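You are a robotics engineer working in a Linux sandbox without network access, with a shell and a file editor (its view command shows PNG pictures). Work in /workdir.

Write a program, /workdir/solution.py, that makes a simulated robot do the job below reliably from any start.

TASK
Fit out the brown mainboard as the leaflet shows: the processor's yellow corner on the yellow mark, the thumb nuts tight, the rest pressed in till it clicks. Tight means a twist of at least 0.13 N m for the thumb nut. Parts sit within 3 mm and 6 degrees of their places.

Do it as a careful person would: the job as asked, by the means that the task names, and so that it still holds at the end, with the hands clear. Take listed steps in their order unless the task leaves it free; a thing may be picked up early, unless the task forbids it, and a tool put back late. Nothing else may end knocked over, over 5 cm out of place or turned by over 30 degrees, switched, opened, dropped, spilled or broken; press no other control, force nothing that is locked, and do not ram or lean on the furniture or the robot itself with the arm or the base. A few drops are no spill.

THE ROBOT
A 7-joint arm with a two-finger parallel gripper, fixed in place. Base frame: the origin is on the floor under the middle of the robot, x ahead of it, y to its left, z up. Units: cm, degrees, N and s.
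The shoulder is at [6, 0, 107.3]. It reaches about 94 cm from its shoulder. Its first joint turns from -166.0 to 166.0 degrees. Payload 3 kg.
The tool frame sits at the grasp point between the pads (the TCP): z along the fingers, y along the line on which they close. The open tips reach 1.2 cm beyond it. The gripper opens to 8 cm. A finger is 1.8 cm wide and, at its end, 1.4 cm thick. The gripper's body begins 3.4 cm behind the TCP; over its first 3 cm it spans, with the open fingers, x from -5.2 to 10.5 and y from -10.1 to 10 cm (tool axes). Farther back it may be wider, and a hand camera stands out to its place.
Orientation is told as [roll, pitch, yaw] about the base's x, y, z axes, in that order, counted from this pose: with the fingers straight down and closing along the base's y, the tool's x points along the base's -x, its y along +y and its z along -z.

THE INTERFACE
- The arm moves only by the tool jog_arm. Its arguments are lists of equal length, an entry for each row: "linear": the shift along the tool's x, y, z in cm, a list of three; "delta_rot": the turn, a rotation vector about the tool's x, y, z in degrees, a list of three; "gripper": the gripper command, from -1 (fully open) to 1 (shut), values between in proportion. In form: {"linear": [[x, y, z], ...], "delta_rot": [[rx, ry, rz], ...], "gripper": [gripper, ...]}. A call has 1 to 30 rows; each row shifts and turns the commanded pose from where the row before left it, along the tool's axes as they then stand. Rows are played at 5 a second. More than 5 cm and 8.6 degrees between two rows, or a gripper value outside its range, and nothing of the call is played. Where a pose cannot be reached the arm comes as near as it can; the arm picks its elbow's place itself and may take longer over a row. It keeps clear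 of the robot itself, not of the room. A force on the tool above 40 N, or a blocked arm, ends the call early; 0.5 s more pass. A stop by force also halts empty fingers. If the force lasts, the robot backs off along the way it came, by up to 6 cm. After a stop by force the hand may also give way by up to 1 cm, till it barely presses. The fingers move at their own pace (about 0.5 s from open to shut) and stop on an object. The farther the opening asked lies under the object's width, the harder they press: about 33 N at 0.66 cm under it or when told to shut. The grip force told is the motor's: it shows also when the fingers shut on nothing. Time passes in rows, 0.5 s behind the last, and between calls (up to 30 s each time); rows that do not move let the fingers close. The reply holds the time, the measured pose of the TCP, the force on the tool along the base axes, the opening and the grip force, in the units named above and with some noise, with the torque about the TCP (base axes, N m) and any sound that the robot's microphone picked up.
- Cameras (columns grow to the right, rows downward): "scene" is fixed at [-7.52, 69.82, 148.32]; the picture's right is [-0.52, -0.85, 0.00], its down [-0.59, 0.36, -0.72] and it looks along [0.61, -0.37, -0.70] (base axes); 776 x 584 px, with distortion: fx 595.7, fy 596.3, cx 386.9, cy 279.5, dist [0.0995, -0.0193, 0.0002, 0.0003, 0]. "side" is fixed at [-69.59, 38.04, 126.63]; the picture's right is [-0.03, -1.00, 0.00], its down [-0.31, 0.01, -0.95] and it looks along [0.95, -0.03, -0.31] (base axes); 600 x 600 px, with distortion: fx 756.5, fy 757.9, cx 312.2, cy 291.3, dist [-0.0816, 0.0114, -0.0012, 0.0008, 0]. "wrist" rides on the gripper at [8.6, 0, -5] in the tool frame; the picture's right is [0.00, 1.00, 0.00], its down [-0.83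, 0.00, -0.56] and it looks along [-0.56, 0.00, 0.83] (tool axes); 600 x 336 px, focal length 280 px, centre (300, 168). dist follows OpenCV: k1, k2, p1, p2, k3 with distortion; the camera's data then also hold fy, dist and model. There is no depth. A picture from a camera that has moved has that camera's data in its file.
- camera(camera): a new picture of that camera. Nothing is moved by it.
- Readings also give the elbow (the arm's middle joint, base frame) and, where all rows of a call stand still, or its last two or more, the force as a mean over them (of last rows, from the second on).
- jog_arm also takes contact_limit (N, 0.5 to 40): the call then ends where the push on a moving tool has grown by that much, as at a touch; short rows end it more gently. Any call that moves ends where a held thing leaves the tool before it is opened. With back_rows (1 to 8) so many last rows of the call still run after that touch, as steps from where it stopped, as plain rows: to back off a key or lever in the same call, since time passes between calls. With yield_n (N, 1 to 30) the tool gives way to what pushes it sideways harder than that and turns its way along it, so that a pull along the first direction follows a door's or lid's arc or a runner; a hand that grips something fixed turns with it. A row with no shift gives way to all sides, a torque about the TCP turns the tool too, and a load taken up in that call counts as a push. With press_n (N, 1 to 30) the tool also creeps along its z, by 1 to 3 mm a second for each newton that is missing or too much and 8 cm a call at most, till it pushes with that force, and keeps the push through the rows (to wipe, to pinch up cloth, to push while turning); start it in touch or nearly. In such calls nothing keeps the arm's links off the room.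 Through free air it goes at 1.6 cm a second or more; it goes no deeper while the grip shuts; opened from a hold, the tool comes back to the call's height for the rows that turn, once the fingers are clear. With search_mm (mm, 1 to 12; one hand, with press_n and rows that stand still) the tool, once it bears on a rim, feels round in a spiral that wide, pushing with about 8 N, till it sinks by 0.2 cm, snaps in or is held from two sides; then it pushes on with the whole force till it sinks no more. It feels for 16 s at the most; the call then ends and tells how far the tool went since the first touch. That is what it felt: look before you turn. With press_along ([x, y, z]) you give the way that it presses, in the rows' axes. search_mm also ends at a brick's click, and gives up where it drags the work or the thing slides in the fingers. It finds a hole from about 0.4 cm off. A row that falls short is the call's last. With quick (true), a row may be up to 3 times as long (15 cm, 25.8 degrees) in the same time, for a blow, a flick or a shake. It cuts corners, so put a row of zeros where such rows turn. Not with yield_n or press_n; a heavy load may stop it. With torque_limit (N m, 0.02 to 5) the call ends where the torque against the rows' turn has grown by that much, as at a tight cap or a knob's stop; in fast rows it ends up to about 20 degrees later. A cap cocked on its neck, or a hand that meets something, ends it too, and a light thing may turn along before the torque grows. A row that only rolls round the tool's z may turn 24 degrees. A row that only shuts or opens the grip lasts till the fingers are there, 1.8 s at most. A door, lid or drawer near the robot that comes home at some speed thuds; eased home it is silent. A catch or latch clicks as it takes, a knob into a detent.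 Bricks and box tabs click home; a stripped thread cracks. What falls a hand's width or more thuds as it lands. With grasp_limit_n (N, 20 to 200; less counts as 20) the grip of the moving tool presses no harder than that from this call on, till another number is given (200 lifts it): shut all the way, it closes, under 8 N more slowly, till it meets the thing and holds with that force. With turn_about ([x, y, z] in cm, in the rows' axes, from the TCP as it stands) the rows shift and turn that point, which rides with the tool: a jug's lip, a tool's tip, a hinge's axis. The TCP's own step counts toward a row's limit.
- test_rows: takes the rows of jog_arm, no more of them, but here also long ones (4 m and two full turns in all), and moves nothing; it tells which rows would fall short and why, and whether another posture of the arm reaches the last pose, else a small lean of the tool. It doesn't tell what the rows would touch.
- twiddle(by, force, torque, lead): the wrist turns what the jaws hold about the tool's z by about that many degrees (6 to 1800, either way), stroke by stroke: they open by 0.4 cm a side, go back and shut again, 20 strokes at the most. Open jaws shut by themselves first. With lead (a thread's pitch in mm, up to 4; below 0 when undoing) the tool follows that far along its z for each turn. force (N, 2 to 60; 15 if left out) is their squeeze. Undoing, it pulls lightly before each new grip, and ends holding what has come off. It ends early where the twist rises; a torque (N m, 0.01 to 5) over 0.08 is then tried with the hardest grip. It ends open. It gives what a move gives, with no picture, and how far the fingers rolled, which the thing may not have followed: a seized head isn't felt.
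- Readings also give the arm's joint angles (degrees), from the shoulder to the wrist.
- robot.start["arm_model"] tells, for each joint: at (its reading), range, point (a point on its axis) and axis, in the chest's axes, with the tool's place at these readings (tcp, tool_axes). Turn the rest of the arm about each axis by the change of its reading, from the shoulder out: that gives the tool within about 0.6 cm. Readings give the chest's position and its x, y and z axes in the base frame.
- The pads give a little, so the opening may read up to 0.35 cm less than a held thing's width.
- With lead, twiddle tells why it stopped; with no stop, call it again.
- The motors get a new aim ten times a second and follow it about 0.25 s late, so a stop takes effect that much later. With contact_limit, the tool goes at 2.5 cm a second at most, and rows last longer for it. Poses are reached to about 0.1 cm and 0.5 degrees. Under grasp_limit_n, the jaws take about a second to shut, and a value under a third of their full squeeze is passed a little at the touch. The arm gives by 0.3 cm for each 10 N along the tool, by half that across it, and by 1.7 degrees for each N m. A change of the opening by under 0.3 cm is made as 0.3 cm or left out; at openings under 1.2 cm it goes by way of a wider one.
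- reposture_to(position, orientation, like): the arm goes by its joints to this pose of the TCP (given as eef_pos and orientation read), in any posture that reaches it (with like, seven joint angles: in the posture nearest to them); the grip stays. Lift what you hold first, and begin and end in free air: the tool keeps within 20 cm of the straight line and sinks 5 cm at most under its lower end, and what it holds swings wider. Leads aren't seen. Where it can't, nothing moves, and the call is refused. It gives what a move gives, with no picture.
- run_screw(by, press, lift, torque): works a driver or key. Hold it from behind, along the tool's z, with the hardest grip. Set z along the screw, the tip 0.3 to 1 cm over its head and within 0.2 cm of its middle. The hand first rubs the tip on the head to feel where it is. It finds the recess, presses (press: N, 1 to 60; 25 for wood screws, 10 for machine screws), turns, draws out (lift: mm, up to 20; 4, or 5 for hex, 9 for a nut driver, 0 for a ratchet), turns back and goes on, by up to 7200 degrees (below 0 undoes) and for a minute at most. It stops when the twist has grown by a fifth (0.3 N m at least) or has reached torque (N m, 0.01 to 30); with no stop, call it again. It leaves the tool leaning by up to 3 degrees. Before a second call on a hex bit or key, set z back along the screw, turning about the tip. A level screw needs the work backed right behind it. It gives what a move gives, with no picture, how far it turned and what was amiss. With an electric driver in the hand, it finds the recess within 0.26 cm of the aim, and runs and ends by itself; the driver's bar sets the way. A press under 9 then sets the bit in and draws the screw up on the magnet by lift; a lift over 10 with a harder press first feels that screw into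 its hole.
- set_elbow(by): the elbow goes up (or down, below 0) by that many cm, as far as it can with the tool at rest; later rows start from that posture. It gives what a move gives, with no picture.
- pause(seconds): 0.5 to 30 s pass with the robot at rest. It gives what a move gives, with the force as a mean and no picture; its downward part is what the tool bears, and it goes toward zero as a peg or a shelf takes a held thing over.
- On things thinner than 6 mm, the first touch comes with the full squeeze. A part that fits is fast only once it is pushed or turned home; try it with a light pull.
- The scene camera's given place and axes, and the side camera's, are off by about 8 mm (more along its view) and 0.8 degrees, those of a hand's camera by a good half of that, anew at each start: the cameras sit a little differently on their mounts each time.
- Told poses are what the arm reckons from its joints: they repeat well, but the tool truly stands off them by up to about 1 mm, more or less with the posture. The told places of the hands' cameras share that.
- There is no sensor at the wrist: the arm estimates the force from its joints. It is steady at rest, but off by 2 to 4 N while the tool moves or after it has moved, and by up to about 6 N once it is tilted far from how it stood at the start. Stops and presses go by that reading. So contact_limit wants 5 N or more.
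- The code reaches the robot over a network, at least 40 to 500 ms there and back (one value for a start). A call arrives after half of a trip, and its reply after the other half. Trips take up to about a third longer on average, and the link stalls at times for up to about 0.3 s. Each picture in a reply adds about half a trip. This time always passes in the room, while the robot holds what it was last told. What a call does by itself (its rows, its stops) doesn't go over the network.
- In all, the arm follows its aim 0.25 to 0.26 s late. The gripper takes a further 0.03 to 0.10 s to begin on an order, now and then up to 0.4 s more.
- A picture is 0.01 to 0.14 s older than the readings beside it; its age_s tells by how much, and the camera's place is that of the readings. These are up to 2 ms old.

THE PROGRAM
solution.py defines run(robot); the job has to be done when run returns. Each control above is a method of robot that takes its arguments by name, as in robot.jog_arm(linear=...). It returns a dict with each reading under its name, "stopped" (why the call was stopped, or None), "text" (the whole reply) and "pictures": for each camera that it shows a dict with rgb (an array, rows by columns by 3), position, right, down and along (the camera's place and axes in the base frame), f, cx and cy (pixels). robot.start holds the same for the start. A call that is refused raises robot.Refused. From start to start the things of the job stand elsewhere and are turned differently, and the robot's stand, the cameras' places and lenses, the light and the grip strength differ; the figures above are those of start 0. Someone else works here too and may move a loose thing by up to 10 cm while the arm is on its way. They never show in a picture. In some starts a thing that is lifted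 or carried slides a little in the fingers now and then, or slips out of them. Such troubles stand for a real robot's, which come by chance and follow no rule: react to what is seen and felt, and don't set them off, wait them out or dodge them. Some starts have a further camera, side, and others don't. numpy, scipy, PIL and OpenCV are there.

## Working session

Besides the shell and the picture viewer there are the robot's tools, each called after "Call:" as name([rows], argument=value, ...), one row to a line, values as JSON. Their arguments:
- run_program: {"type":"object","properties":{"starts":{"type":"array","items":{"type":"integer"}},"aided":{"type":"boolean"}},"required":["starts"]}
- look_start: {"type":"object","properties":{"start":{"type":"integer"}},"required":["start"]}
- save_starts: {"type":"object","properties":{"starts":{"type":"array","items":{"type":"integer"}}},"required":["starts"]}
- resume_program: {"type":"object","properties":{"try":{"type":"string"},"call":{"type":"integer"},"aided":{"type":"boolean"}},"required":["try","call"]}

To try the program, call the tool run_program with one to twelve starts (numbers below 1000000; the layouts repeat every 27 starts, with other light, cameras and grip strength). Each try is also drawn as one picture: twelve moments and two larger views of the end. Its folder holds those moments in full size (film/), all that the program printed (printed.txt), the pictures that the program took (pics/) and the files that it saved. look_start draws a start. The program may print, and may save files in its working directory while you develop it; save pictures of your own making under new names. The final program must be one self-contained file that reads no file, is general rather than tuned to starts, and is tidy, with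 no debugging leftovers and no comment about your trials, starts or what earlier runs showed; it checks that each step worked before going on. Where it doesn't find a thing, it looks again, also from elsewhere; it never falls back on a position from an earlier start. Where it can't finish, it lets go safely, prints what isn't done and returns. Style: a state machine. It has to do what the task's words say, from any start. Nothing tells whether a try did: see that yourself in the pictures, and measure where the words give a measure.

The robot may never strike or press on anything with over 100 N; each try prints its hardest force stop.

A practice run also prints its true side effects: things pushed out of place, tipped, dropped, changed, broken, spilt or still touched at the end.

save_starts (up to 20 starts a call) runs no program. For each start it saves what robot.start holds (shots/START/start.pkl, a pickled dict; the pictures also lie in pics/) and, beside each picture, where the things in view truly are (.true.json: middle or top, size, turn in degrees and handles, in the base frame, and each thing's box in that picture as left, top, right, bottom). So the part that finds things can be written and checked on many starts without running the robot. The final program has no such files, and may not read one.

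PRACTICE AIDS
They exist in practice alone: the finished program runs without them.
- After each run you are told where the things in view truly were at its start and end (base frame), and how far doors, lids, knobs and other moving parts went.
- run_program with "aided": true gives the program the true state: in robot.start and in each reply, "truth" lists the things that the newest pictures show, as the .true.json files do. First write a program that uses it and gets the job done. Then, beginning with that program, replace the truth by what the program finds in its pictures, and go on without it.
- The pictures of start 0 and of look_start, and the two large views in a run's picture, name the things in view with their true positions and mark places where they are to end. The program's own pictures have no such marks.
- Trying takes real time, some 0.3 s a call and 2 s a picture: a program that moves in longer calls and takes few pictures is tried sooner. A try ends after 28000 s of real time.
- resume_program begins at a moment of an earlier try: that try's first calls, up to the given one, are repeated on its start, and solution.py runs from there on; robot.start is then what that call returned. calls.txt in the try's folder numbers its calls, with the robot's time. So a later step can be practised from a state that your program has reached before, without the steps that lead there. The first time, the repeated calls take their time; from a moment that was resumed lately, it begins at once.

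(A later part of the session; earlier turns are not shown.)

View /workdir/view/m.jpg

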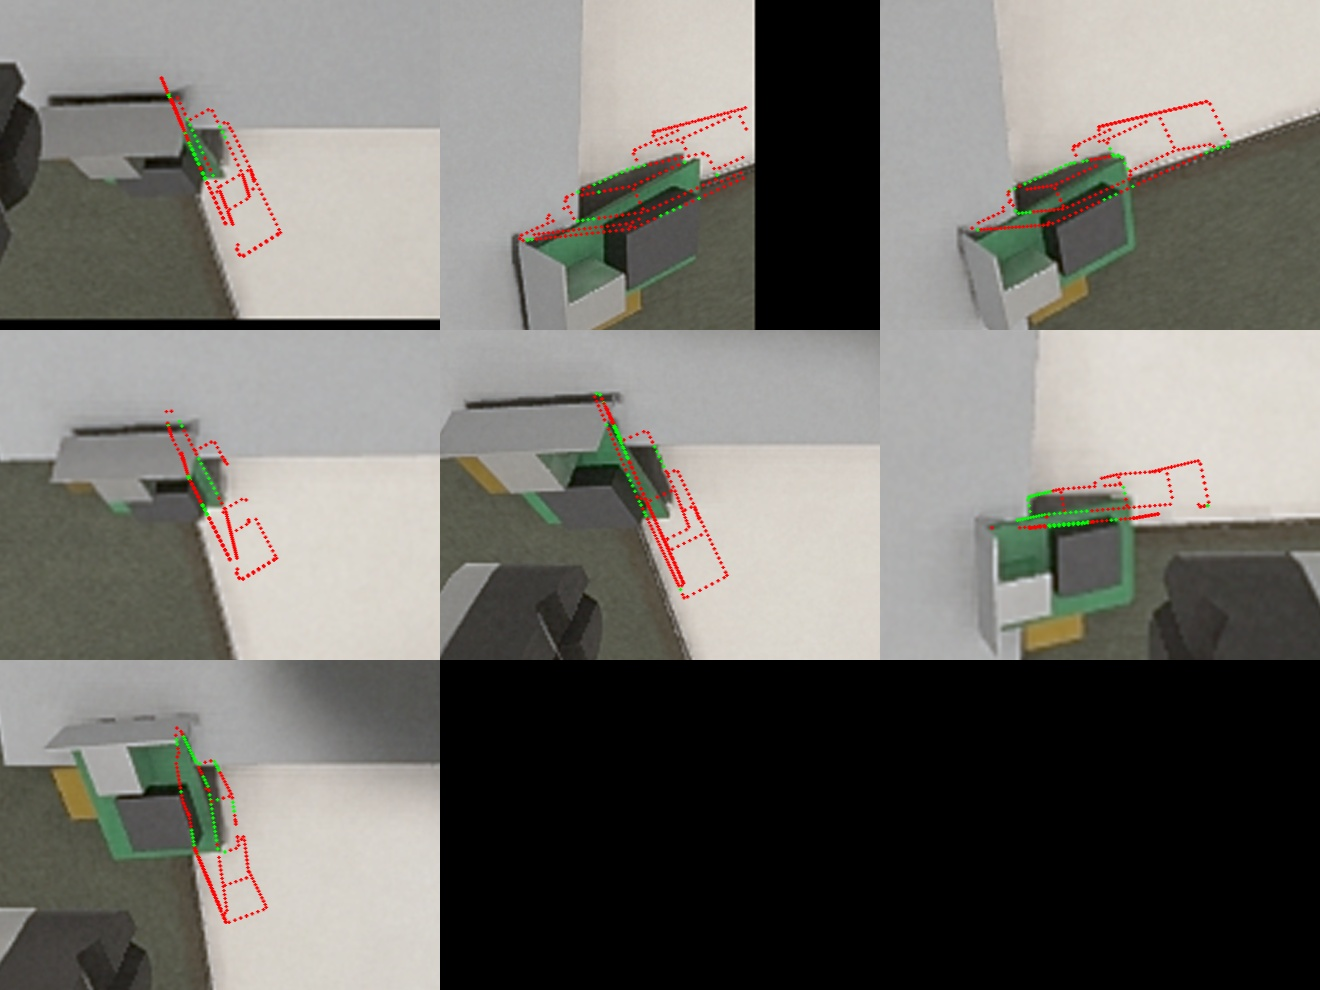

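```bash
cd /workdir && ls && ls src && wc -l src/*.py && cat build.sh
```

```text
__pycache__
ba.py
ba5.npy
board1.pkl
build.sh
cal.pkl
dbg.py
dev.py
e1.py
e2.py
e3.py
e4.py
ed.py
ex.sh
fake.py
final_v48.py
found0.pkl
found1.pkl
found12.pkl
found13.pkl
found17.pkl
found18.pkl
found2.pkl
found22.pkl
found24.pkl
found26.pkl
found3.pkl
found7.pkl
frames.pkl
frames2.pkl
frames3.pkl
hand.py
meas.py
mk.py
models0.py
mont.py
o001.jpg
o002.jpg
o003.jpg
o004.jpg
o005.jpg
o006.jpg
o007.jpg
o008.jpg
o009.jpg
o010.jpg
o011.jpg
o012.jpg
o013.jpg
o014.jpg
o015.jpg
o016.jpg
o017.jpg
o018.jpg
par.sh
pics
pv.py
rb.py
rp.py
runs
seq.sh
shots
sift_cal.py
solution.py
src
src_v17
src_v34
src_v36
src_v41
src_v45
src_v47
st.py
start0
sv.py
t1.py
t10.py
t11.py
t12.py
t13.py
t14.py
t15.py
t16.py
t17.py
t18.py
t19.py
t2.py
t20.py
t21.py
t22.py
t23.py
t24.py
t25.py
t26.py
t27.py
t28.py
t29.py
t3.py
t30.py
t31.py
t32.py
t33.py
t34.py
t35.py
t36.py
t37.py
t4.py
t40.py
t41.py
t42.py
t43.py
t5.py
t50.py
t51.py
t52.py
t53.py
t54.py
t55.py
t56.py
t57.py
t58.py
t59.py
t6.py
t60.py
t61.py
t62.py
t63.py
t64.py
t65.py
t7.py
t8.py
t9.py
tab.py
view
x1.py
x2.py
x3.py
x4.py
x5.py
x6.py
x7.py
x8.py
x9.py
xlib.py
a_geom.py
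b_arm.py
c_vision.py
d_things.py
e_plan.py
f_find.py
g_job.py
z_dev.py
   138 src/a_geom.py
   210 src/b_arm.py
   304 src/c_vision.py
   258 src/d_things.py
   368 src/e_plan.py
   282 src/f_find.py
   714 src/g_job.py
    69 src/z_dev.py
  2343 total
#!/bin/sh
cd /workdir
if [ "$1" = final ]; then cat src/[a-y]_*.py | grep -v '^ *log(' > solution.py; else cat src/[a-z]_*.py > solution.py; fi
python -m py_compile solution.py && wc -l solution.py
```

```bash
cd /workdir && cat src/g_job.py
```

```text
# ---------------------------------------------------------------------------------------------
# The job, as a state machine
# ---------------------------------------------------------------------------------------------

TOUCH = 7.0                             # the force at which a careful move stops, in N
PROBING = 10.0                          # the push for the network card while it may tip over on its slot
SOFT = 16.0                             # the hardest push that the cell is given
FIRM = 28.0                             # and any other part
PULL = 28.0                             # the hardest pull
NARROWER = 0.8                          # how much narrower than planned a held part may prove
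STEADY = 19.0                           # the pull that is kept up on a part that is wedged
STROKES = 9                             # long turns of the wrist that run a nut down
TORQUES = (0.16, 0.15, 0.14, 0.14)      # the twists that it is then tried with, in N m
ROLLS = 12                              # strokes that take the cell all the way round
TWISTS = (0, 9, -9, 20, -20, 35, -35)   # how far a part may have turned in the fingers
PATIENCE = 7                            # how many setbacks a part may have
CLUTTER = Boxes.of([(-50, 46, -17, 17, TABLE, 5.4)])    # what parts may fill while they are not found
LAID = {PROCESSOR: 0.25, COOLER: 0.25, NUT: 0.72}       # parts without a click: how high over the seat they may stop
SLOTTED = {MEMORY: 0.65, GRAPHICS: 0.6, NETWORK: 0.4}   # cards: the height under which they are in their slots
NUDGES = [(0, 0.2), (0, -0.2), (0.25, 0), (-0.25, 0), (0.5, 0), (-0.5, 0), (0, 0)]      # along and across a slot
EASIEST_FIRST = [FAN, MEMORY, DRIVE, COOLER, SQUARE_SINK, NARROW_SINK, GRAPHICS, NETWORK, PROCESSOR, NUT, CELL]

# Views as (x, y) aimed at, distance, yaw and tilt.
TOUR = [((0, 0), 28, 0, 20), ((-8, 2), 17, -80, -20), ((-7, 3), 17, 0, 40), ((6, 0), 16, 0, -25),
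        ((8, 0), 17, 80, -20), ((6, -3), 17, 170, 10)]
SURVEY = [((22, -1), 26, 90, 15), ((29, -1), 33, 0, 20), ((35, -1), 26, -90, 20),
          ((-25, -1), 26, -90, 15), ((-32, -1), 33, 0, 20), ((-37, -1), 26, 90, 20)]
SWEEP = [((x, y), 27, None, 15) for x, y in ((-46, -6), (-44, 10), (-28, 8), (-26, -8), (-6, -6), (-4, 10), (10, 8),
                                             (12, -8), (28, -8), (26, 10), (40, 8), (42, -6))]


class Job:
    """Each state is a method that does one step, checks it, and returns the state to go on with."""

    def __init__(self, robot):
        self.robot, self.arm = robot, Arm(robot)
        self.parts = [Part(kind) for kind in KINDS for _ in kind.seats]
        self.board = np.eye(4)          # where the board is now
        self.part = None                # the part being worked on
        self.move = None                # the move planned for it
        self.way = None                 # from its grasp to where the hand comes in from
        self.grasp = None               # the tool in its frame while it is held
        self.clue = None                # a point near which it is looked for
        self.jams = 0                   # how often it has stuck on its way in, in this move

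    def run(self):
        state = self.find_board
        while state:
            log("==", state.__name__, self.part.kind.name if self.part else "")
            state = state()

    # Moving

    @property
    def others(self):
        return [part for part in self.parts if part is not self.part]

    def obstacles(self, parts):
        return boxes_of(parts, FIXED + BOARD_BOXES.at(self.board))

    def ruled_out(self):
        """Where the part is not to be looked for."""
        part = self.part
        return boxes_of(self.others) + Part(part.kind, part.mistaken).boxes.grown(0.6)

    def surroundings(self):
        """All that the hand has to keep clear of on its way."""
        parts = self.parts if self.grasp is None else self.others
        unknown = self.grasp is None and any(part.pose is None for part in parts)
        return self.obstacles(parts) + CLUTTER if unknown and self.move is None else self.obstacles(parts)

    def travel(self, end):
        """Takes the hand, and what it holds, over everything to a pose. True if it got there."""
        arm = self.arm
        load = None if self.grasp is None else self.part.kind.body.at(inverse(self.grasp))
        for again in (False, True):
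            if again:
                self.go_home()
            path = route(arm, end, self.surroundings(), load)
            stopped = SHORT if path is None else arm.play(path)
            log("travel failed", path is None, stopped, end, arm.tool, arm.reply["joint angles"]) if stopped or gap(arm.tool, end)[0] > 1 else 0
            if stopped != SHORT:
                break
        return not stopped and gap(arm.tool, end)[0] < 1

    def go_home(self):
        """Brings the arm into its plain posture, with the hand high over the mat."""
        place = np.array([np.clip(self.arm.shoulder[0], -20, 20), -6, 28])
        home = pose(place, tool_axes(heading(place - self.arm.shoulder) - 45))
        if max(gap(self.arm.tool, home)) > 3:
            self.arm.unwind(home)

    def descend(self, end, way):
        """Comes in on a pose in stages, each of which corrects the one before. True if it got there."""
        in_line = np.linalg.norm(np.cross((self.arm.tool - end)[:3, 3], unit(way))) < 0.15
        for distance in (np.linalg.norm(way), 2.0, 0.8, 0.0)[int(in_line):]:
            if self.arm.move(shifted(end, unit(way) * distance), contact_limit=TOUCH):
                break
        return gap(self.arm.tool, end)[0] < 0.3

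    def let_go(self, place):
        """Opens the fingers round the part, which stands in that pose, and backs away from it."""
        arm = self.arm
        arm.ease()
        arm.set_fingers(openings(arm.width + 0.1)[1])
        self.part.pose, self.grasp = place, None
        arm.shift(way_out(arm, arm.tool, self.part.boxes, self.obstacles(self.others)), 1.5)

    # Looking

    def view_of(self, target, distance, yaw=None, tilt=0.0, others=()):
        """A list with a new view of the target, or an empty one."""
        self.move, self.arm.opening = None, FULL_OPENING
        end = viewpoint(self.arm, target, distance, self.surroundings(), yaw, tilt, others)
        return [self.arm.look()] if end is not None and self.travel(end) else []

    def views_from(self, wishes):
        return [view for aim, *wish in wishes for view in self.view_of(np.array([*aim, 0.0]), *wish)]

    def views_around(self, target, distance, count):
        views = []
        for _ in range(count):
            views += self.view_of(target, distance, others=views)
        return views

    def sight(self, views, hints=(), near=None):
        """The likeliest sighting of the part; it may also be in a free holder."""
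        kind = self.part.kind
        taken = [other.pose for other in self.others if other.kind is kind and other.pose is not None]
        free = [pose(place) for place in kind.holders if all(gap(pose(place), other)[0] > 1 for other in taken)]
        hints = [*hints, *(Sighting(place, True) for place in free)]
        sighting = Search(kind, views, self.ruled_out(), near).best(hints)
        log("sight", sighting, view=views, shape=kind.shape)
        return sighting

    def note(self, sighting, views, examined):
        """Takes a sighting for the part's place if it is sure, which is returned."""
        part = self.part
        part.pose, self.clue = sighting.pose if sighting.sure else None, sighting.pose[:3, 3]
        part.flat, part.views, part.examined, part.seat = sighting.flat, views, examined, None
        if sighting.sure and part.kind is CELL and not part.lying:
            part.pose = self.true_to(CELL.nearest(part.pose, np.eye(4)), np.eye(4))
        return sighting.sure

    def board_in(self, view, place):
        """The board's pose as a view has it, with the part in that place; None if it isn't about where it was."""
        blockers = boxes_of(self.others + [Part(self.part.kind, place)]).grown(0.15)
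        fits = [fit_edges(BOARD, self.board, [view], slack, reaches=reaches, blockers=blockers) for slack, reaches in
                (([0.12, 0.12, 0.12, 0.05, 0.05, 0.1], (4, 2)), ([0.6, 0.6, 0.1, 0.05, 0.05, 2], (20, 12, 6, 3, 2)))]
        fit = fits[1] if fits[1].support > fits[0].support + 0.1 else fits[0]
        log("board", fit, self.board, fits[0].support, fits[1].support, view=view, shape=BOARD)
        if fit.support < 0.3 and fit.count > 100:
            return None
        if fit is fits[1] or gap(fit.pose, self.board)[0] > 0.2:
            self.shift_board(fit.pose)
        return fit.pose

    def shift_board(self, place):
        """Takes note that the board, with all that is on it, has slid to a pose."""
        place = pose(place[:3, 3] * [1, 1, 0], turn(Z * heading(place[:3, 0])))
        for part in self.parts:
            if part.seat is not None:
                part.pose = place @ inverse(self.board) @ part.pose
        self.board = place

    def check_grasp(self, view):
        """Measures how the part sits in the fingers, where it may have slid or turned. True if it is there."""
        arm, kind, tool = self.arm, self.part.kind, self.arm.tool
        if arm.width < max(0.1, self.move.width - NARROWER):
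            return False
        if kind is CELL:
            return True                 # too little of it shows, and its slot centres it
        expected = tool @ inverse(self.grasp)
        fit = fit_edges(kind.shape, expected, [view], [0.15, 0.08, 0.1, 0.3, 0.3, 0.3], tool[:3, :3])
        if fit.support < 0.8:
            down, slack = -retreat(tool) @ tool[:3, :3], [0.3, 0.08, 0.3, 0.5 + np.hypot(*self.move.skew), 6, 0.5]
            rivals = [(fit.support + 0.2, fit)]
            for slide, angle in itertools.product(np.r_[np.outer([0, 0.5, 1.1], down), [0.6 * X, -0.6 * X]], TWISTS):
                change = pose(0.5 * Z + slide) @ about(Y, angle) @ pose(-0.5 * Z)
                rival = fit_edges(kind.shape, tool @ change @ inverse(self.grasp), [view], slack, tool[:3, :3])
                doubt = np.dot(gap(rival.pose, expected), [0.03, 0.004]) + 0.1 * (rival.count < 0.6 * fit.count)
                rivals.append((rival.support - doubt, rival))
            fit = max(rivals, key=lambda entry: entry[0])[1]
        log("in hand", fit, expected, arm.width, view=view, shape=kind.shape)
        if fit.support > 0.3:
            self.grasp = inverse(fit.pose) @ tool
        return True

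    def check_fins(self, view):
        """Makes sure that a held part with fins is the way round it was taken to be. If not, its pose is set right."""
        part, move, place = self.part, self.move, self.arm.tool @ inverse(self.grasp)
        change = inverse(place) @ Search(part.kind, [view], NOTHING).by_fins(place, 0.25)
        if gap(part.kind.nearest(change, np.eye(4)), np.eye(4))[1] < 10:
            return True
        log("fins", change)
        self.grasp, move.grasp = inverse(change) @ self.grasp, inverse(change) @ move.grasp
        part.pose, move.start, move.end = part.pose @ change, move.start @ change, move.end @ change
        return False

    def setback(self, state):
        """Counts a step that didn't work, and goes on with that state while there is patience left."""
        self.part.setbacks += 1
        return state if self.part.setbacks <= PATIENCE else self.give_up

    # States: finding things

    def find_board(self):
        """Spots the board in the scene camera's picture, and then from above."""
        arm = self.arm
        for _ in range(2):
            data = self.robot.camera(camera="scene")["pictures"]["scene"]
            for guess in spot_board(View(data, told_pose(data)), (45, 0), 70, np.arange(69.0, 82, 3))[:3]:
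                arm.frame = shifted(guess, 4 * Z)
                for view in self.view_of(0 * Z, 32, 0, 20):
                    view.pose = arm.frame @ view.pose
                    near = spot_board(view, guess[:3, 3], 28, guess[2, 3] + np.arange(-7.5, 8, 1.5))[0]
                    view.pose = inverse(near) @ view.pose
                    arm.gains = white_balance([view])
                    view.image *= arm.gains
                    fit = fit_edges(BOARD, self.board, [view], [2, 2, 2, 0.02, 0.02, 3], reaches=(16, 12, 8, 4, 2))
                    log("board", fit)
                    if fit.support > 0.45:
                        arm.frame = near @ fit.pose
                        return self.calibrate
        return self.give_up

    def calibrate(self):
        """Measures the board's pose and the wrist camera's true place from several sides."""
        arm = self.arm
        views = self.views_from(TOUR)
        if len(views) < 3:
            return self.give_up
        fit = fit_edges(BOARD, self.board, views, [2, 2, 2, 0.02, 0.02, 3] + [0.5] * 6, reaches=(16, 12, 8, 4, 2, 2))
        log("calibrated", fit, len(views), fit.mount[:3, 3], rotvec(fit.mount[:3, :3]))
        arm.frame, arm.mount = arm.frame @ fit.pose, arm.mount @ fit.mount
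        return self.survey if fit.support > 0.4 else self.give_up

    def survey(self):
        """Finds the parts on both sides of the board."""
        views = self.views_from(SURVEY)
        for self.part in sorted(self.parts, key=lambda part: EASIEST_FIRST.index(part.kind)):
            self.note(self.sight(views), views, False)
        for self.part in self.parts:
            if self.part.pose is None:
                self.look_closely(self.sight(self.part.views), self.part.views)
        return self.choose

    def look_closely(self, sighting, views):
        """Checks a sighting from near by. True if the part is found."""
        views = self.views_around(sighting.pose[:3, 3], 13 + self.part.kind.radius, 2) + views
        return self.note(self.sight(views, [sighting], self.part.pose), views, True)

    def examine(self):
        """Measures a part that doesn't rest squarely."""
        found = self.look_closely(Sighting(self.part.pose, self.part.flat), self.part.views)
        return self.choose if found else self.setback(self.search)

    def search(self):
        """Looks for the part near the clue, and then all over the bench."""
        part = self.part
        last = [] if part.pose is None else [Sighting(part.pose, part.flat)]
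        part.pose = part.seat = None
        for place in ([] if self.clue is None else [self.clue]) + [None]:
            views = self.views_from(SWEEP) if place is None else self.views_around(place * [1, 1, 0], 25, 3)
            if self.look_closely(self.sight(views, last), views):
                return self.choose
        return self.setback(self.uncover)

    def uncover(self):
        """Puts aside a part that leans on something, as that may be the one that is missing."""
        leaning = [part for part in self.others if part.pose is not None and part.seat is None and not part.flat]
        return self.put_aside(sorted(leaning, key=lambda part: -part.kind.radius))
< truncated lines 275-405 >
...""
        arm, part, move = self.arm, self.part, self.move
        arm.ease()
        if part.kind is MEMORY and part.flat and move.skew[0]:
            self.draw_out()
        top = shifted(arm.tool, 2.5 * Z)
        if arm.move(top, 0.3, contact_limit=PULL):
            self.work_loose(top)
        log("lifted", inverse(top) @ arm.tool, arm.force, arm.width)
        if arm.width < 0.1:
            return self.dropped
        if gap(arm.tool, top)[0] < 1.5:
            return self.carry
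        self.let_go(move.start)
        part.failed.append(move.tool)
        part.setbacks += PATIENCE // 2
        return self.setback(self.search)

    def work_loose(self, top):
        """Keeps up a steady pull on a part that is wedged, for as long as it comes, up to the height of a pose."""
        arm, heights = self.arm, [-np.inf] * 5
        for _ in range(100):
            if arm.width < 0.1 or arm.tool[2, 3] > top[2, 3] or heights[-1] < heights[-5] + 0.08:
                break
            if arm.force[2] > -STEADY:
                arm.shift(np.r_[SIDE_GIVE * arm.force[:2], 0.12])
            else:
                arm.call("pause", seconds=15)
                heights.append(arm.tool[2, 3])
                log("pulled", (arm.tool - top)[:3, 3], arm.force, arm.width)

    def draw_out(self):
        """Raises a stick over its holder's end stop, and draws it lengthwise out of the far cheeks. Held askew it
        binds there, so the hand gives way sideways, and squares up as far as its reach allows."""
        arm, move = self.arm, self.move
        start, twist = arm.tool, move.skew[0]
        along, across = move.start[:3, :2].T * np.sign(move.grasp[0, 3])
        for _ in range(24):
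            gone = (arm.tool - start)[:3, 3]
            if gone @ along > 2.5 or arm.width < 0.1 or abs(arm.force[2]) > PULL:
                break
            step = 0.2 * Z if gone[2] < 1.2 else 0.4 * along
            aim = shifted(arm.tool, step + 1.2 * SIDE_GIVE * across * (arm.force @ across))
            undone = np.sign(twist) * np.clip(5 * arm.spare_reach(aim) + 0.8, 0, min(abs(twist), 2))
            arm.move(askew(aim, -undone, 0))
            twist -= undone
            log("drawn", gone, twist, arm.force, arm.width)

    def carry(self):
        """Brings the part over its goal, and measures both there."""
        arm, part, move = self.arm, self.part, self.move
        entry = part.kind.entry if move.role == "seat" else 0.0
        arrived = self.travel(shifted(move.end, Z * (entry + 1.5)) @ self.grasp)
        view = arm.look()
        planned = arm.tool @ inverse(self.grasp)
        if not self.check_grasp(view):
            return self.dropped
        self.grasp = inverse(self.true_to(arm.tool @ inverse(self.grasp), planned)) @ arm.tool
        if not arrived:
            self.jams += 1
            arm.shift(2 * Z)
            return self.setback(self.carry if self.jams < 2 else self.take_back)
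        distance, angle = gap(arm.tool @ inverse(self.grasp), planned)
        if distance > 0.5 or angle > 5:
            if self.hand_fits():
                return self.setback(self.carry)
            if part.kind.rests:
                return self.setback(self.take_back)
            self.grasp = move.grasp     # its slot will turn it back in the fingers
        if not self.check_fins(view) and move.role == "seat":
            return self.setback(self.take_back)
        if move.role != "seat":
            return self.stand_up if move.role == "prop" and part.kind is CELL else self.set_down
        seat = self.seat_at(move.end)
        twin = inverse(self.board @ pose(seat)) @ move.end
        board = self.board_in(view, arm.tool @ inverse(self.grasp))
        if board is None:
            return self.setback(self.take_back)
        move.end = board @ pose(seat) @ part.kind.nearest(np.eye(4), twin)
        return self.insert

    def seat_at(self, place):
        return min(self.part.kind.seats, key=lambda seat: np.linalg.norm(apply(self.board, seat) - place[:3, 3]))

    def hand_fits(self):
        """Whether the hand can bring the part to its goal as it holds it now."""
        tools, obstacles = (self.move.end @ self.grasp)[None], self.obstacles(self.others)
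        room = least_room(HAND_BOXES + finger_boxes(self.arm.width, self.arm.width + 0.7), tools, obstacles, 1)
        return room[0] > -0.1 and np.isfinite(arm_cost(self.arm, tools, obstacles)[0])

    def take_back(self):
        """Turns the move into one that puts the part down again."""
        self.part.failed.append(self.move.end @ self.move.grasp)
        self.move.end = Planner(self.arm, self.part, self.others, self.board).put_down(self.grasp, self.move.width)
        self.move.role = "start"
        return self.carry

    def dropped(self):
        """The fingers are empty: the part is to be looked for under them."""
        self.clue, self.grasp = self.arm.tool[:3, 3], None
        return self.setback(self.search)

    def height(self):
        """How far the held part is above its goal."""
        return (self.arm.tool @ inverse(self.grasp) - self.move.end)[2, 3]

    def lower(self, entry):
        """Lowers the part towards its goal till it meets something."""
        tool = self.move.end @ self.grasp
        for height in (entry + 0.8, entry + 0.4, entry + 0.15, entry - 0.15, -0.35):
            if self.arm.move(shifted(tool, Z * height), 0.2 if height < entry else 1.0, contact_limit=TOUCH):
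                break
        log("lowered", inverse(self.move.end) @ self.arm.tool @ inverse(self.grasp), self.arm.force, self.arm.clicked)

    def set_down(self):
        """Stands the part on the mat, and sees how it has come to rest."""
        part, move = self.part, self.move
        self.lower(0.0)
        if self.arm.width < 0.1:
            return self.dropped
        lying = part.lying
        self.let_go(move.end)
        part.moved_aside, part.mistaken = True, None
        if lying:
            part.pose, self.clue = None, move.end[:3, 3]
            return self.setback(self.search)
        views = [self.arm.look()]
        found = self.note(Search(part.kind, views, self.ruled_out()).confirm(move.end, True), views, False)
        if move.role == "start":
            return self.refind_board
        return self.choose if found else self.search

    def stand_up(self):
        """Swivels the cell between the pads by pressing its lower rim against a block, till it hangs straight down."""
        arm, move = self.arm, self.move
        slanted = move.end @ self.grasp
        back = unit(slanted[:3, 2] * [1, 1, 0])
        place = pose(move.end[:3, 3], turn(Z * (heading(back) + 90)))
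        upright = pose(place[:3, 3], turn(swing(slanted[:3, 2], -Z))) @ shifted(slanted, -place[:3, 3])
        for tool in (shifted(slanted, 1.2 * back + 1.5 * Z), shifted(slanted, 1.2 * back - 0.1 * Z), slanted, upright):
            arm.move(tool, 0.3, contact_limit=2 * TOUCH)
            log("swivel", inverse(tool) @ arm.tool, arm.force, arm.width)
        self.grasp, move.role = inverse(place) @ upright, "spot"
        arm.shift(0.5 * back + Z, 0.3)
        for yaw in (0, 180):
            move.end = pose(CELL.holders[0] + 0.2 * Z, turn(Z * yaw))
            if self.hand_fits():
                break
        return self.carry

    def insert(self):
        """Sets the part into its seat, and presses it home if it is of those that click."""
        arm, kind = self.arm, self.part.kind
        arm.clicked = False
        self.lower(kind.entry)
        arm.push(GENTLE)
        if kind in SLOTTED:
            self.slot_in()
        elif self.jams and self.caught():
            arm.play([arm.tool] * 30, press_n=10, search_mm=2 + self.jams, press_along=(-arm.tool[2, :3]).tolist())
            log("felt", arm.reply["text"][-200:], self.height())
        astride = kind in SLOTTED and self.caught()
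        if kind is CELL:
            self.roll_home()
        elif kind not in LAID and (self.jams or not astride):
            arm.push(FIRM)
        log("pushed", inverse(self.move.end) @ arm.tool @ inverse(self.grasp), arm.force, arm.clicked)
        if arm.width < 0.1:
            return self.dropped
        down = not astride and self.height() < (LAID | SLOTTED).get(kind, 0.3)
        if arm.clicked or down or self.jams and not kind.rests:
            return self.release
        self.jams += 1
        arm.ease()
        arm.shift(Z * (kind.entry + 1.5 - self.height()), 0.8)
        return self.setback(self.carry if self.jams < 3 else self.take_back)

    def caught(self):
        """Whether the held part has stopped on the rim of its seat."""
        arm, kind = self.arm, self.part.kind
        return not arm.clicked and arm.width > 0.1 and self.height() > (LAID | SLOTTED).get(kind, kind.entry - 0.2)

    def roll_home(self):
        """Pushes the cell. If it is down in its slot and hasn't clicked, rolls it there, stroke by stroke."""
        arm = self.arm
        arm.push(SOFT)
        tools = self.move.end @ about(Y, np.arange(-40, 41, 5)[:, None]) @ self.grasp
        room = least_room(HAND_BOXES + finger_boxes(arm.width, 1.3), tools, self.obstacles(self.others), 1)
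        tools = tools[(room > 0.03) & arm.solve(tools)[1]][:10]
        for _ in range(ROLLS if len(tools) and self.height() < 0.3 else 0):
            if arm.clicked or arm.width < 0.1:
                break
            arm.ease()
            arm.set_fingers(1.3)
            arm.move(tools[0])
            arm.set_fingers(0.0)
            arm.play(list(tools), contact_limit=SOFT)
            self.grasp = inverse(self.move.end) @ tools[-1]
            arm.push(SOFT)
            log("rolled", len(tools), self.height(), arm.force, arm.width, arm.clicked)

    def slot_in(self):
        """Pushes a card into the mouth of its slot. While it is caught, feels for that a little off the aim."""
        arm, kind = self.arm, self.part.kind
        most = PROBING if kind is NETWORK else FIRM
        along, across = self.move.end[:3, :2].T[::1 if kind is MEMORY else -1]
        arm.push(most)
        for lengthwise, sideways in NUDGES:
            if not self.caught():
                break
            arm.ease()
            offset = lengthwise * along + sideways * across + Z * (self.height() + 0.3)
            for _ in range(2):
                arm.move(shifted(self.move.end @ self.grasp, offset), 0.15, contact_limit=TOUCH + 3)
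            log("nudged", offset, inverse(self.move.end) @ arm.tool @ inverse(self.grasp), arm.force)
            arm.push(most)

    def release(self):
        """Lets go of the part on its seat, and checks by sight that it sits there."""
        arm, part, move = self.arm, self.part, self.move
        part.seat = self.seat_at(move.end)
        self.let_go(shifted(move.end, Z * 0.54 * (part.kind is NUT)))
        if arm.clicked and part.kind not in LAID:
            part.done = True
            return self.choose
        if not self.sits(arm.look()):
            self.clue = part.pose[:3, 3]
            return self.setback(self.search)
        if part.kind is NUT:
            return self.tighten
        part.done = part.kind in LAID
        return self.choose if part.done else self.press

    def sits(self, view):
        """Whether a view shows the part on its seat. Its pose is set to what is seen."""
        part = self.part
        board = self.board_in(view, part.pose)
        seat = part.kind.nearest((self.board if board is None else board) @ pose(part.seat), part.pose)
        fit = max((fit_edges(part.kind.shape, part.pose, [view], [0.2, 0.2, 0.1, 2, 2, 3], reaches=(reach, 4, 2),
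                             blockers=boxes_of(self.others)) for reach in (4, 10)), key=lambda fit: fit.support)
        log("sits", fit, seat, view=view, shape=part.kind.shape)
        part.pose = self.true_to(fit.pose, seat)
        off, angle = (part.pose - seat)[:3, 3], gap(part.pose, seat)[1]
        down = off[2] < LAID.get(part.kind, 0.5) + 0.1
        return fit.support > 0.35 and np.hypot(*off[:2]) < 0.25 and down and angle < 5

    def press(self):
        """Presses a part that hasn't clicked yet with the tips of the shut fingers."""
        arm, part = self.arm, self.part
        self.clue = part.pose[:3, 3]
        tool = upright_over(arm, apply(part.pose, part.kind.push) + TIP * Z, 0.0, self.obstacles(self.others))
        arm.opening = 0.0
        if tool is not None and self.travel(shifted(tool, 2.5 * Z)):
            arm.move(shifted(tool, -0.4 * Z), 0.3, contact_limit=TOUCH)
            arm.push(FIRM + 4)
            log("pressed", inverse(tool) @ arm.tool, arm.force, arm.clicked)
            arm.ease()
            arm.shift(HOVER * Z)
        if not arm.clicked:
            return self.setback(self.search)
        part.pose, part.done = part.kind.nearest(self.board @ pose(part.seat), part.pose), True
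        return self.choose

    def tighten(self):
        """Runs the nut down its stud with long strokes of the wrist, and tries its twist."""
        arm, part = self.arm, self.part
        seat = apply(self.board, part.seat)
        self.clue, arm.opening = seat, 2.7
        middle = heading(seat - arm.shoulder) - (arm.kinematics.low[6] + arm.kinematics.high[6]) / 2 - 90
        tool = pose([*part.pose[:2, 3], 5.3], tool_axes(middle + 120))
        if not (self.travel(shifted(tool, 3 * Z)) and self.descend(tool, 3 * Z)):
            arm.shift(HOVER * Z)
            return self.setback(self.search)
        for _ in range(STROKES):
            rolls = np.r_[0, 0, np.arange(1, 11), [10] * 3, np.arange(9, -1, -1)] * 23.9
            stopped = arm.play([tool @ about(Z, roll) for roll in rolls], [2.7] + [0.0] * 13 + [2.7] * 11)
            if stopped:
                break
        arm.move(tool @ about(Z, 120))
        tight = False
        for torque in TORQUES:
            if not tight:
                tight = "torque asked for" in (arm.call("twiddle", by=900, lead=0.8, torque=torque, force=40) or "")
        log("twiddle", tight, arm.reply["text"][-110:])
        arm.set_fingers(2.7)
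        arm.shift(HOVER * Z)
        part.pose = pose(seat)
        part.done = self.sits(arm.look()) and tight
        return self.choose if part.done else self.setback(self.search)

    # States: the end

    def finish(self):
        self.arm.shift(12 * Z)
        print("The board is fitted out.")

    def give_up(self):
        """Puts down what is held, takes the hand away, and tells what is left."""
        if self.grasp is not None:
            self.take_back()
            if not self.travel(shifted(self.move.end, 1.5 * Z) @ self.grasp):
                self.go_home()
            self.arm.shift(Z * (TABLE - self.arm.tool[2, 3]), 0.4, contact_limit=TOUCH)
            self.let_go(self.arm.tool @ inverse(self.grasp))
        self.arm.shift(10 * Z)
        print("Not done:", ", ".join(part.kind.name for part in self.parts if not part.done))


def run(robot):
    Job(robot).run()
```

```bash
cd /workdir && sed -n 272,408p src/g_job.py
```

```text
        """Puts aside a part that leans on something, as that may be the one that is missing."""
        leaning = [part for part in self.others if part.pose is not None and part.seat is None and not part.flat]
        return self.put_aside(sorted(leaning, key=lambda part: -part.kind.radius))

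    def refind_board(self):
        """Finds the board again after it has been moved."""
        views = self.views_around(self.board[:3, 3], 30, 2)
        blockers = boxes_of([part for part in self.parts if part.seat is None])
        guesses = [self.board] + [spot_board(view, self.board[:3, 3], 30, [0.0])[0] for view in views]
        fits = [fit_edges(BOARD, guess, views, [2, 2, 0.05, 0.02, 0.02, 4], reaches=(12, 8, 4, 2), blockers=blockers)
                for guess in guesses if views]
        if fits:
            self.shift_board(max(fits, key=lambda fit: fit.support).pose)
        return self.choose

    # States: planning

    def free_seats(self, kind):
        return [seat for seat in kind.seats if all(other.seat != seat for other in self.others)]

    def plan(self, others, **options):
        move = Planner(self.arm, self.part, others, self.board, **options).next_move(self.free_seats(self.part.kind))
        log("plan", self.part.kind.name, move)
        return move

    def choose(self):
        """Picks the next part in the leaflet's order, and plans its move."""
        steps = [[part for part in self.parts if part.kind in step and not part.done] for step in STEPS]
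        waiting = next(filter(None, steps), None)
        if waiting is None:
            return self.finish
        shoulder = self.arm.shoulder
        waiting.sort(key=lambda part: (part.pose is None, KINDS.index(part.kind),
                                       0 if part.pose is None else -np.linalg.norm(part.pose[:3, 3] - shoulder)))
        unseen = [part for part in self.parts if part.pose is None and not part.setbacks]
        for self.part in unseen + waiting:
            part = self.part
            if part.pose is None:
                self.clue = np.array(part.kind.holders[0]) if part.kind.holders else None
                return self.search
            if not part.flat and not part.examined:
                return self.examine
            self.move = self.plan(self.others)
            if np.isfinite(self.move.cost):
                return self.approach
        return self.setback(self.make_room)

    def make_room(self):
        """Puts aside a loose part that is in the way of the one whose turn it is."""
        part = self.part
        needed = part.boxes + part.kind.body.at(self.board @ pose(self.free_seats(part.kind)))
        distances = {other: other.boxes.room(needed, 12).min() for other in self.others
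                     if other.pose is not None and other.seat is None and other.kind.rests}
        near = sorted((other for other in distances if distances[other] < 12), key=distances.get)
        for other in near[:3]:
            if np.isfinite(self.plan([p for p in self.others if p is not other]).cost):
                return self.put_aside([other] + near)
        return self.put_aside(near) if part.examined else self.examine

    def put_aside(self, parts):
        """Plans a move out of the way for the first of these parts that has one."""
        stuck = self.part
        for self.part in [part for part in parts if not part.moved_aside]:
            part = self.part
            if part.flat or part.examined or self.look_closely(Sighting(part.pose), part.views):
                self.move = self.plan(self.others, aside=True)
                if np.isfinite(self.move.cost):
                    return self.approach
        self.part = stuck
        return self.choose if stuck.pose is None else self.relocate

    def relocate(self):
        """Plans to put a part that has no way on down in a free spot, with the side down that is down now."""
        self.move = self.plan(self.others, aside=True, more_rests=(-self.part.pose[2, :3],))
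        return self.approach if np.isfinite(self.move.cost) else self.choose

    # States: moving a part

    def approach(self):
        """Goes to just short of the grasp, and makes sure that the part is where it was seen."""
        arm, part, move = self.arm, self.part, self.move
        arm.opening = openings(move.width, move.skew)[0]
        self.way = way_out(arm, move.tool, part.boxes, self.obstacles(self.others))
        if not self.travel(shifted(move.tool, self.way)):
            part.failed.append(move.tool)
            return self.setback(self.examine)
        view = arm.look()
        here = Search(part.kind, [view], self.ruled_out()).confirm(part.pose, part.flat)
        log("hover", here, part.pose, view=view, shape=part.kind.shape)
        self.clue = part.pose[:3, 3]
        if not here.sure and not (part.examined and here.support + here.colour > 0.6):
            part.failed.append(move.tool)
            return self.setback(self.search)
        best = Search(part.kind, [view] + part.views, self.ruled_out(), here.pose).best([here])
        place = part.kind.nearest(best.pose, move.start)
        log("hover2", best, part.pose)
        if gap(place, move.start)[0] > 0.6 or gap(place, move.start)[1] > 12:
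            self.note(best, [view] + part.views, False)
            return self.setback(self.search if part.pose is None else self.examine)
        if part.flat and best.flat and part.kind is not CELL:
            place = part.kind.nearest(here.pose, move.start)
        part.pose = move.start = self.true_to(place, move.start)
        return self.take

    def true_to(self, place, planned):
        """A measured pose, but for a round part without the turn about its axis, which tells nothing."""
        axis, count = self.part.kind.turns
        if count < 8:
            return place
        return pose(place[:3, 3], turn(swing(planned[:3, :3] @ axis, place[:3, :3] @ axis)) @ planned[:3, :3])

    def take(self):
        """Takes the part and lifts it."""
        arm, part, move = self.arm, self.part, self.move
        if self.descend(move.tool, self.way):
            if part.lying:
                arm.shift(-0.4 * Z, 0.1, contact_limit=TOUCH)   # its edge is thin, so the tips feel for the ground
            arm.set_fingers(0.0)
            log("shut", arm.width, move.width, arm.force, inverse(move.tool) @ arm.tool)
            if max(0.1, move.width - NARROWER) < arm.width < move.width + 0.45 + np.hypot(*move.skew) / 25:
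                grasp = inverse(move.start) @ askew(arm.tool, *np.negative(move.skew))
                self.grasp = grasp @ pose(Y * (inverse(grasp) @ move.grasp)[1, 3])
                part.seat, self.jams = None, 0
                return self.lift
            if arm.width < 0.1 and part.kind is CELL and not part.lying:
                part.mistaken = part.pose                       # an empty holder looks much like it
            arm.set_fingers(openings(move.width, move.skew)[0])
        log("missed", inverse(move.tool) @ arm.tool, arm.force)
        part.failed.append(move.tool)
        arm.shift(self.way)
        return self.setback(self.search)

    def lift(self):
        """Lifts the part, unless it won't come."""
        arm, part, move = self.arm, self.part, self.move
        arm.ease()
        if part.kind is MEMORY and part.flat and move.skew[0]:
```

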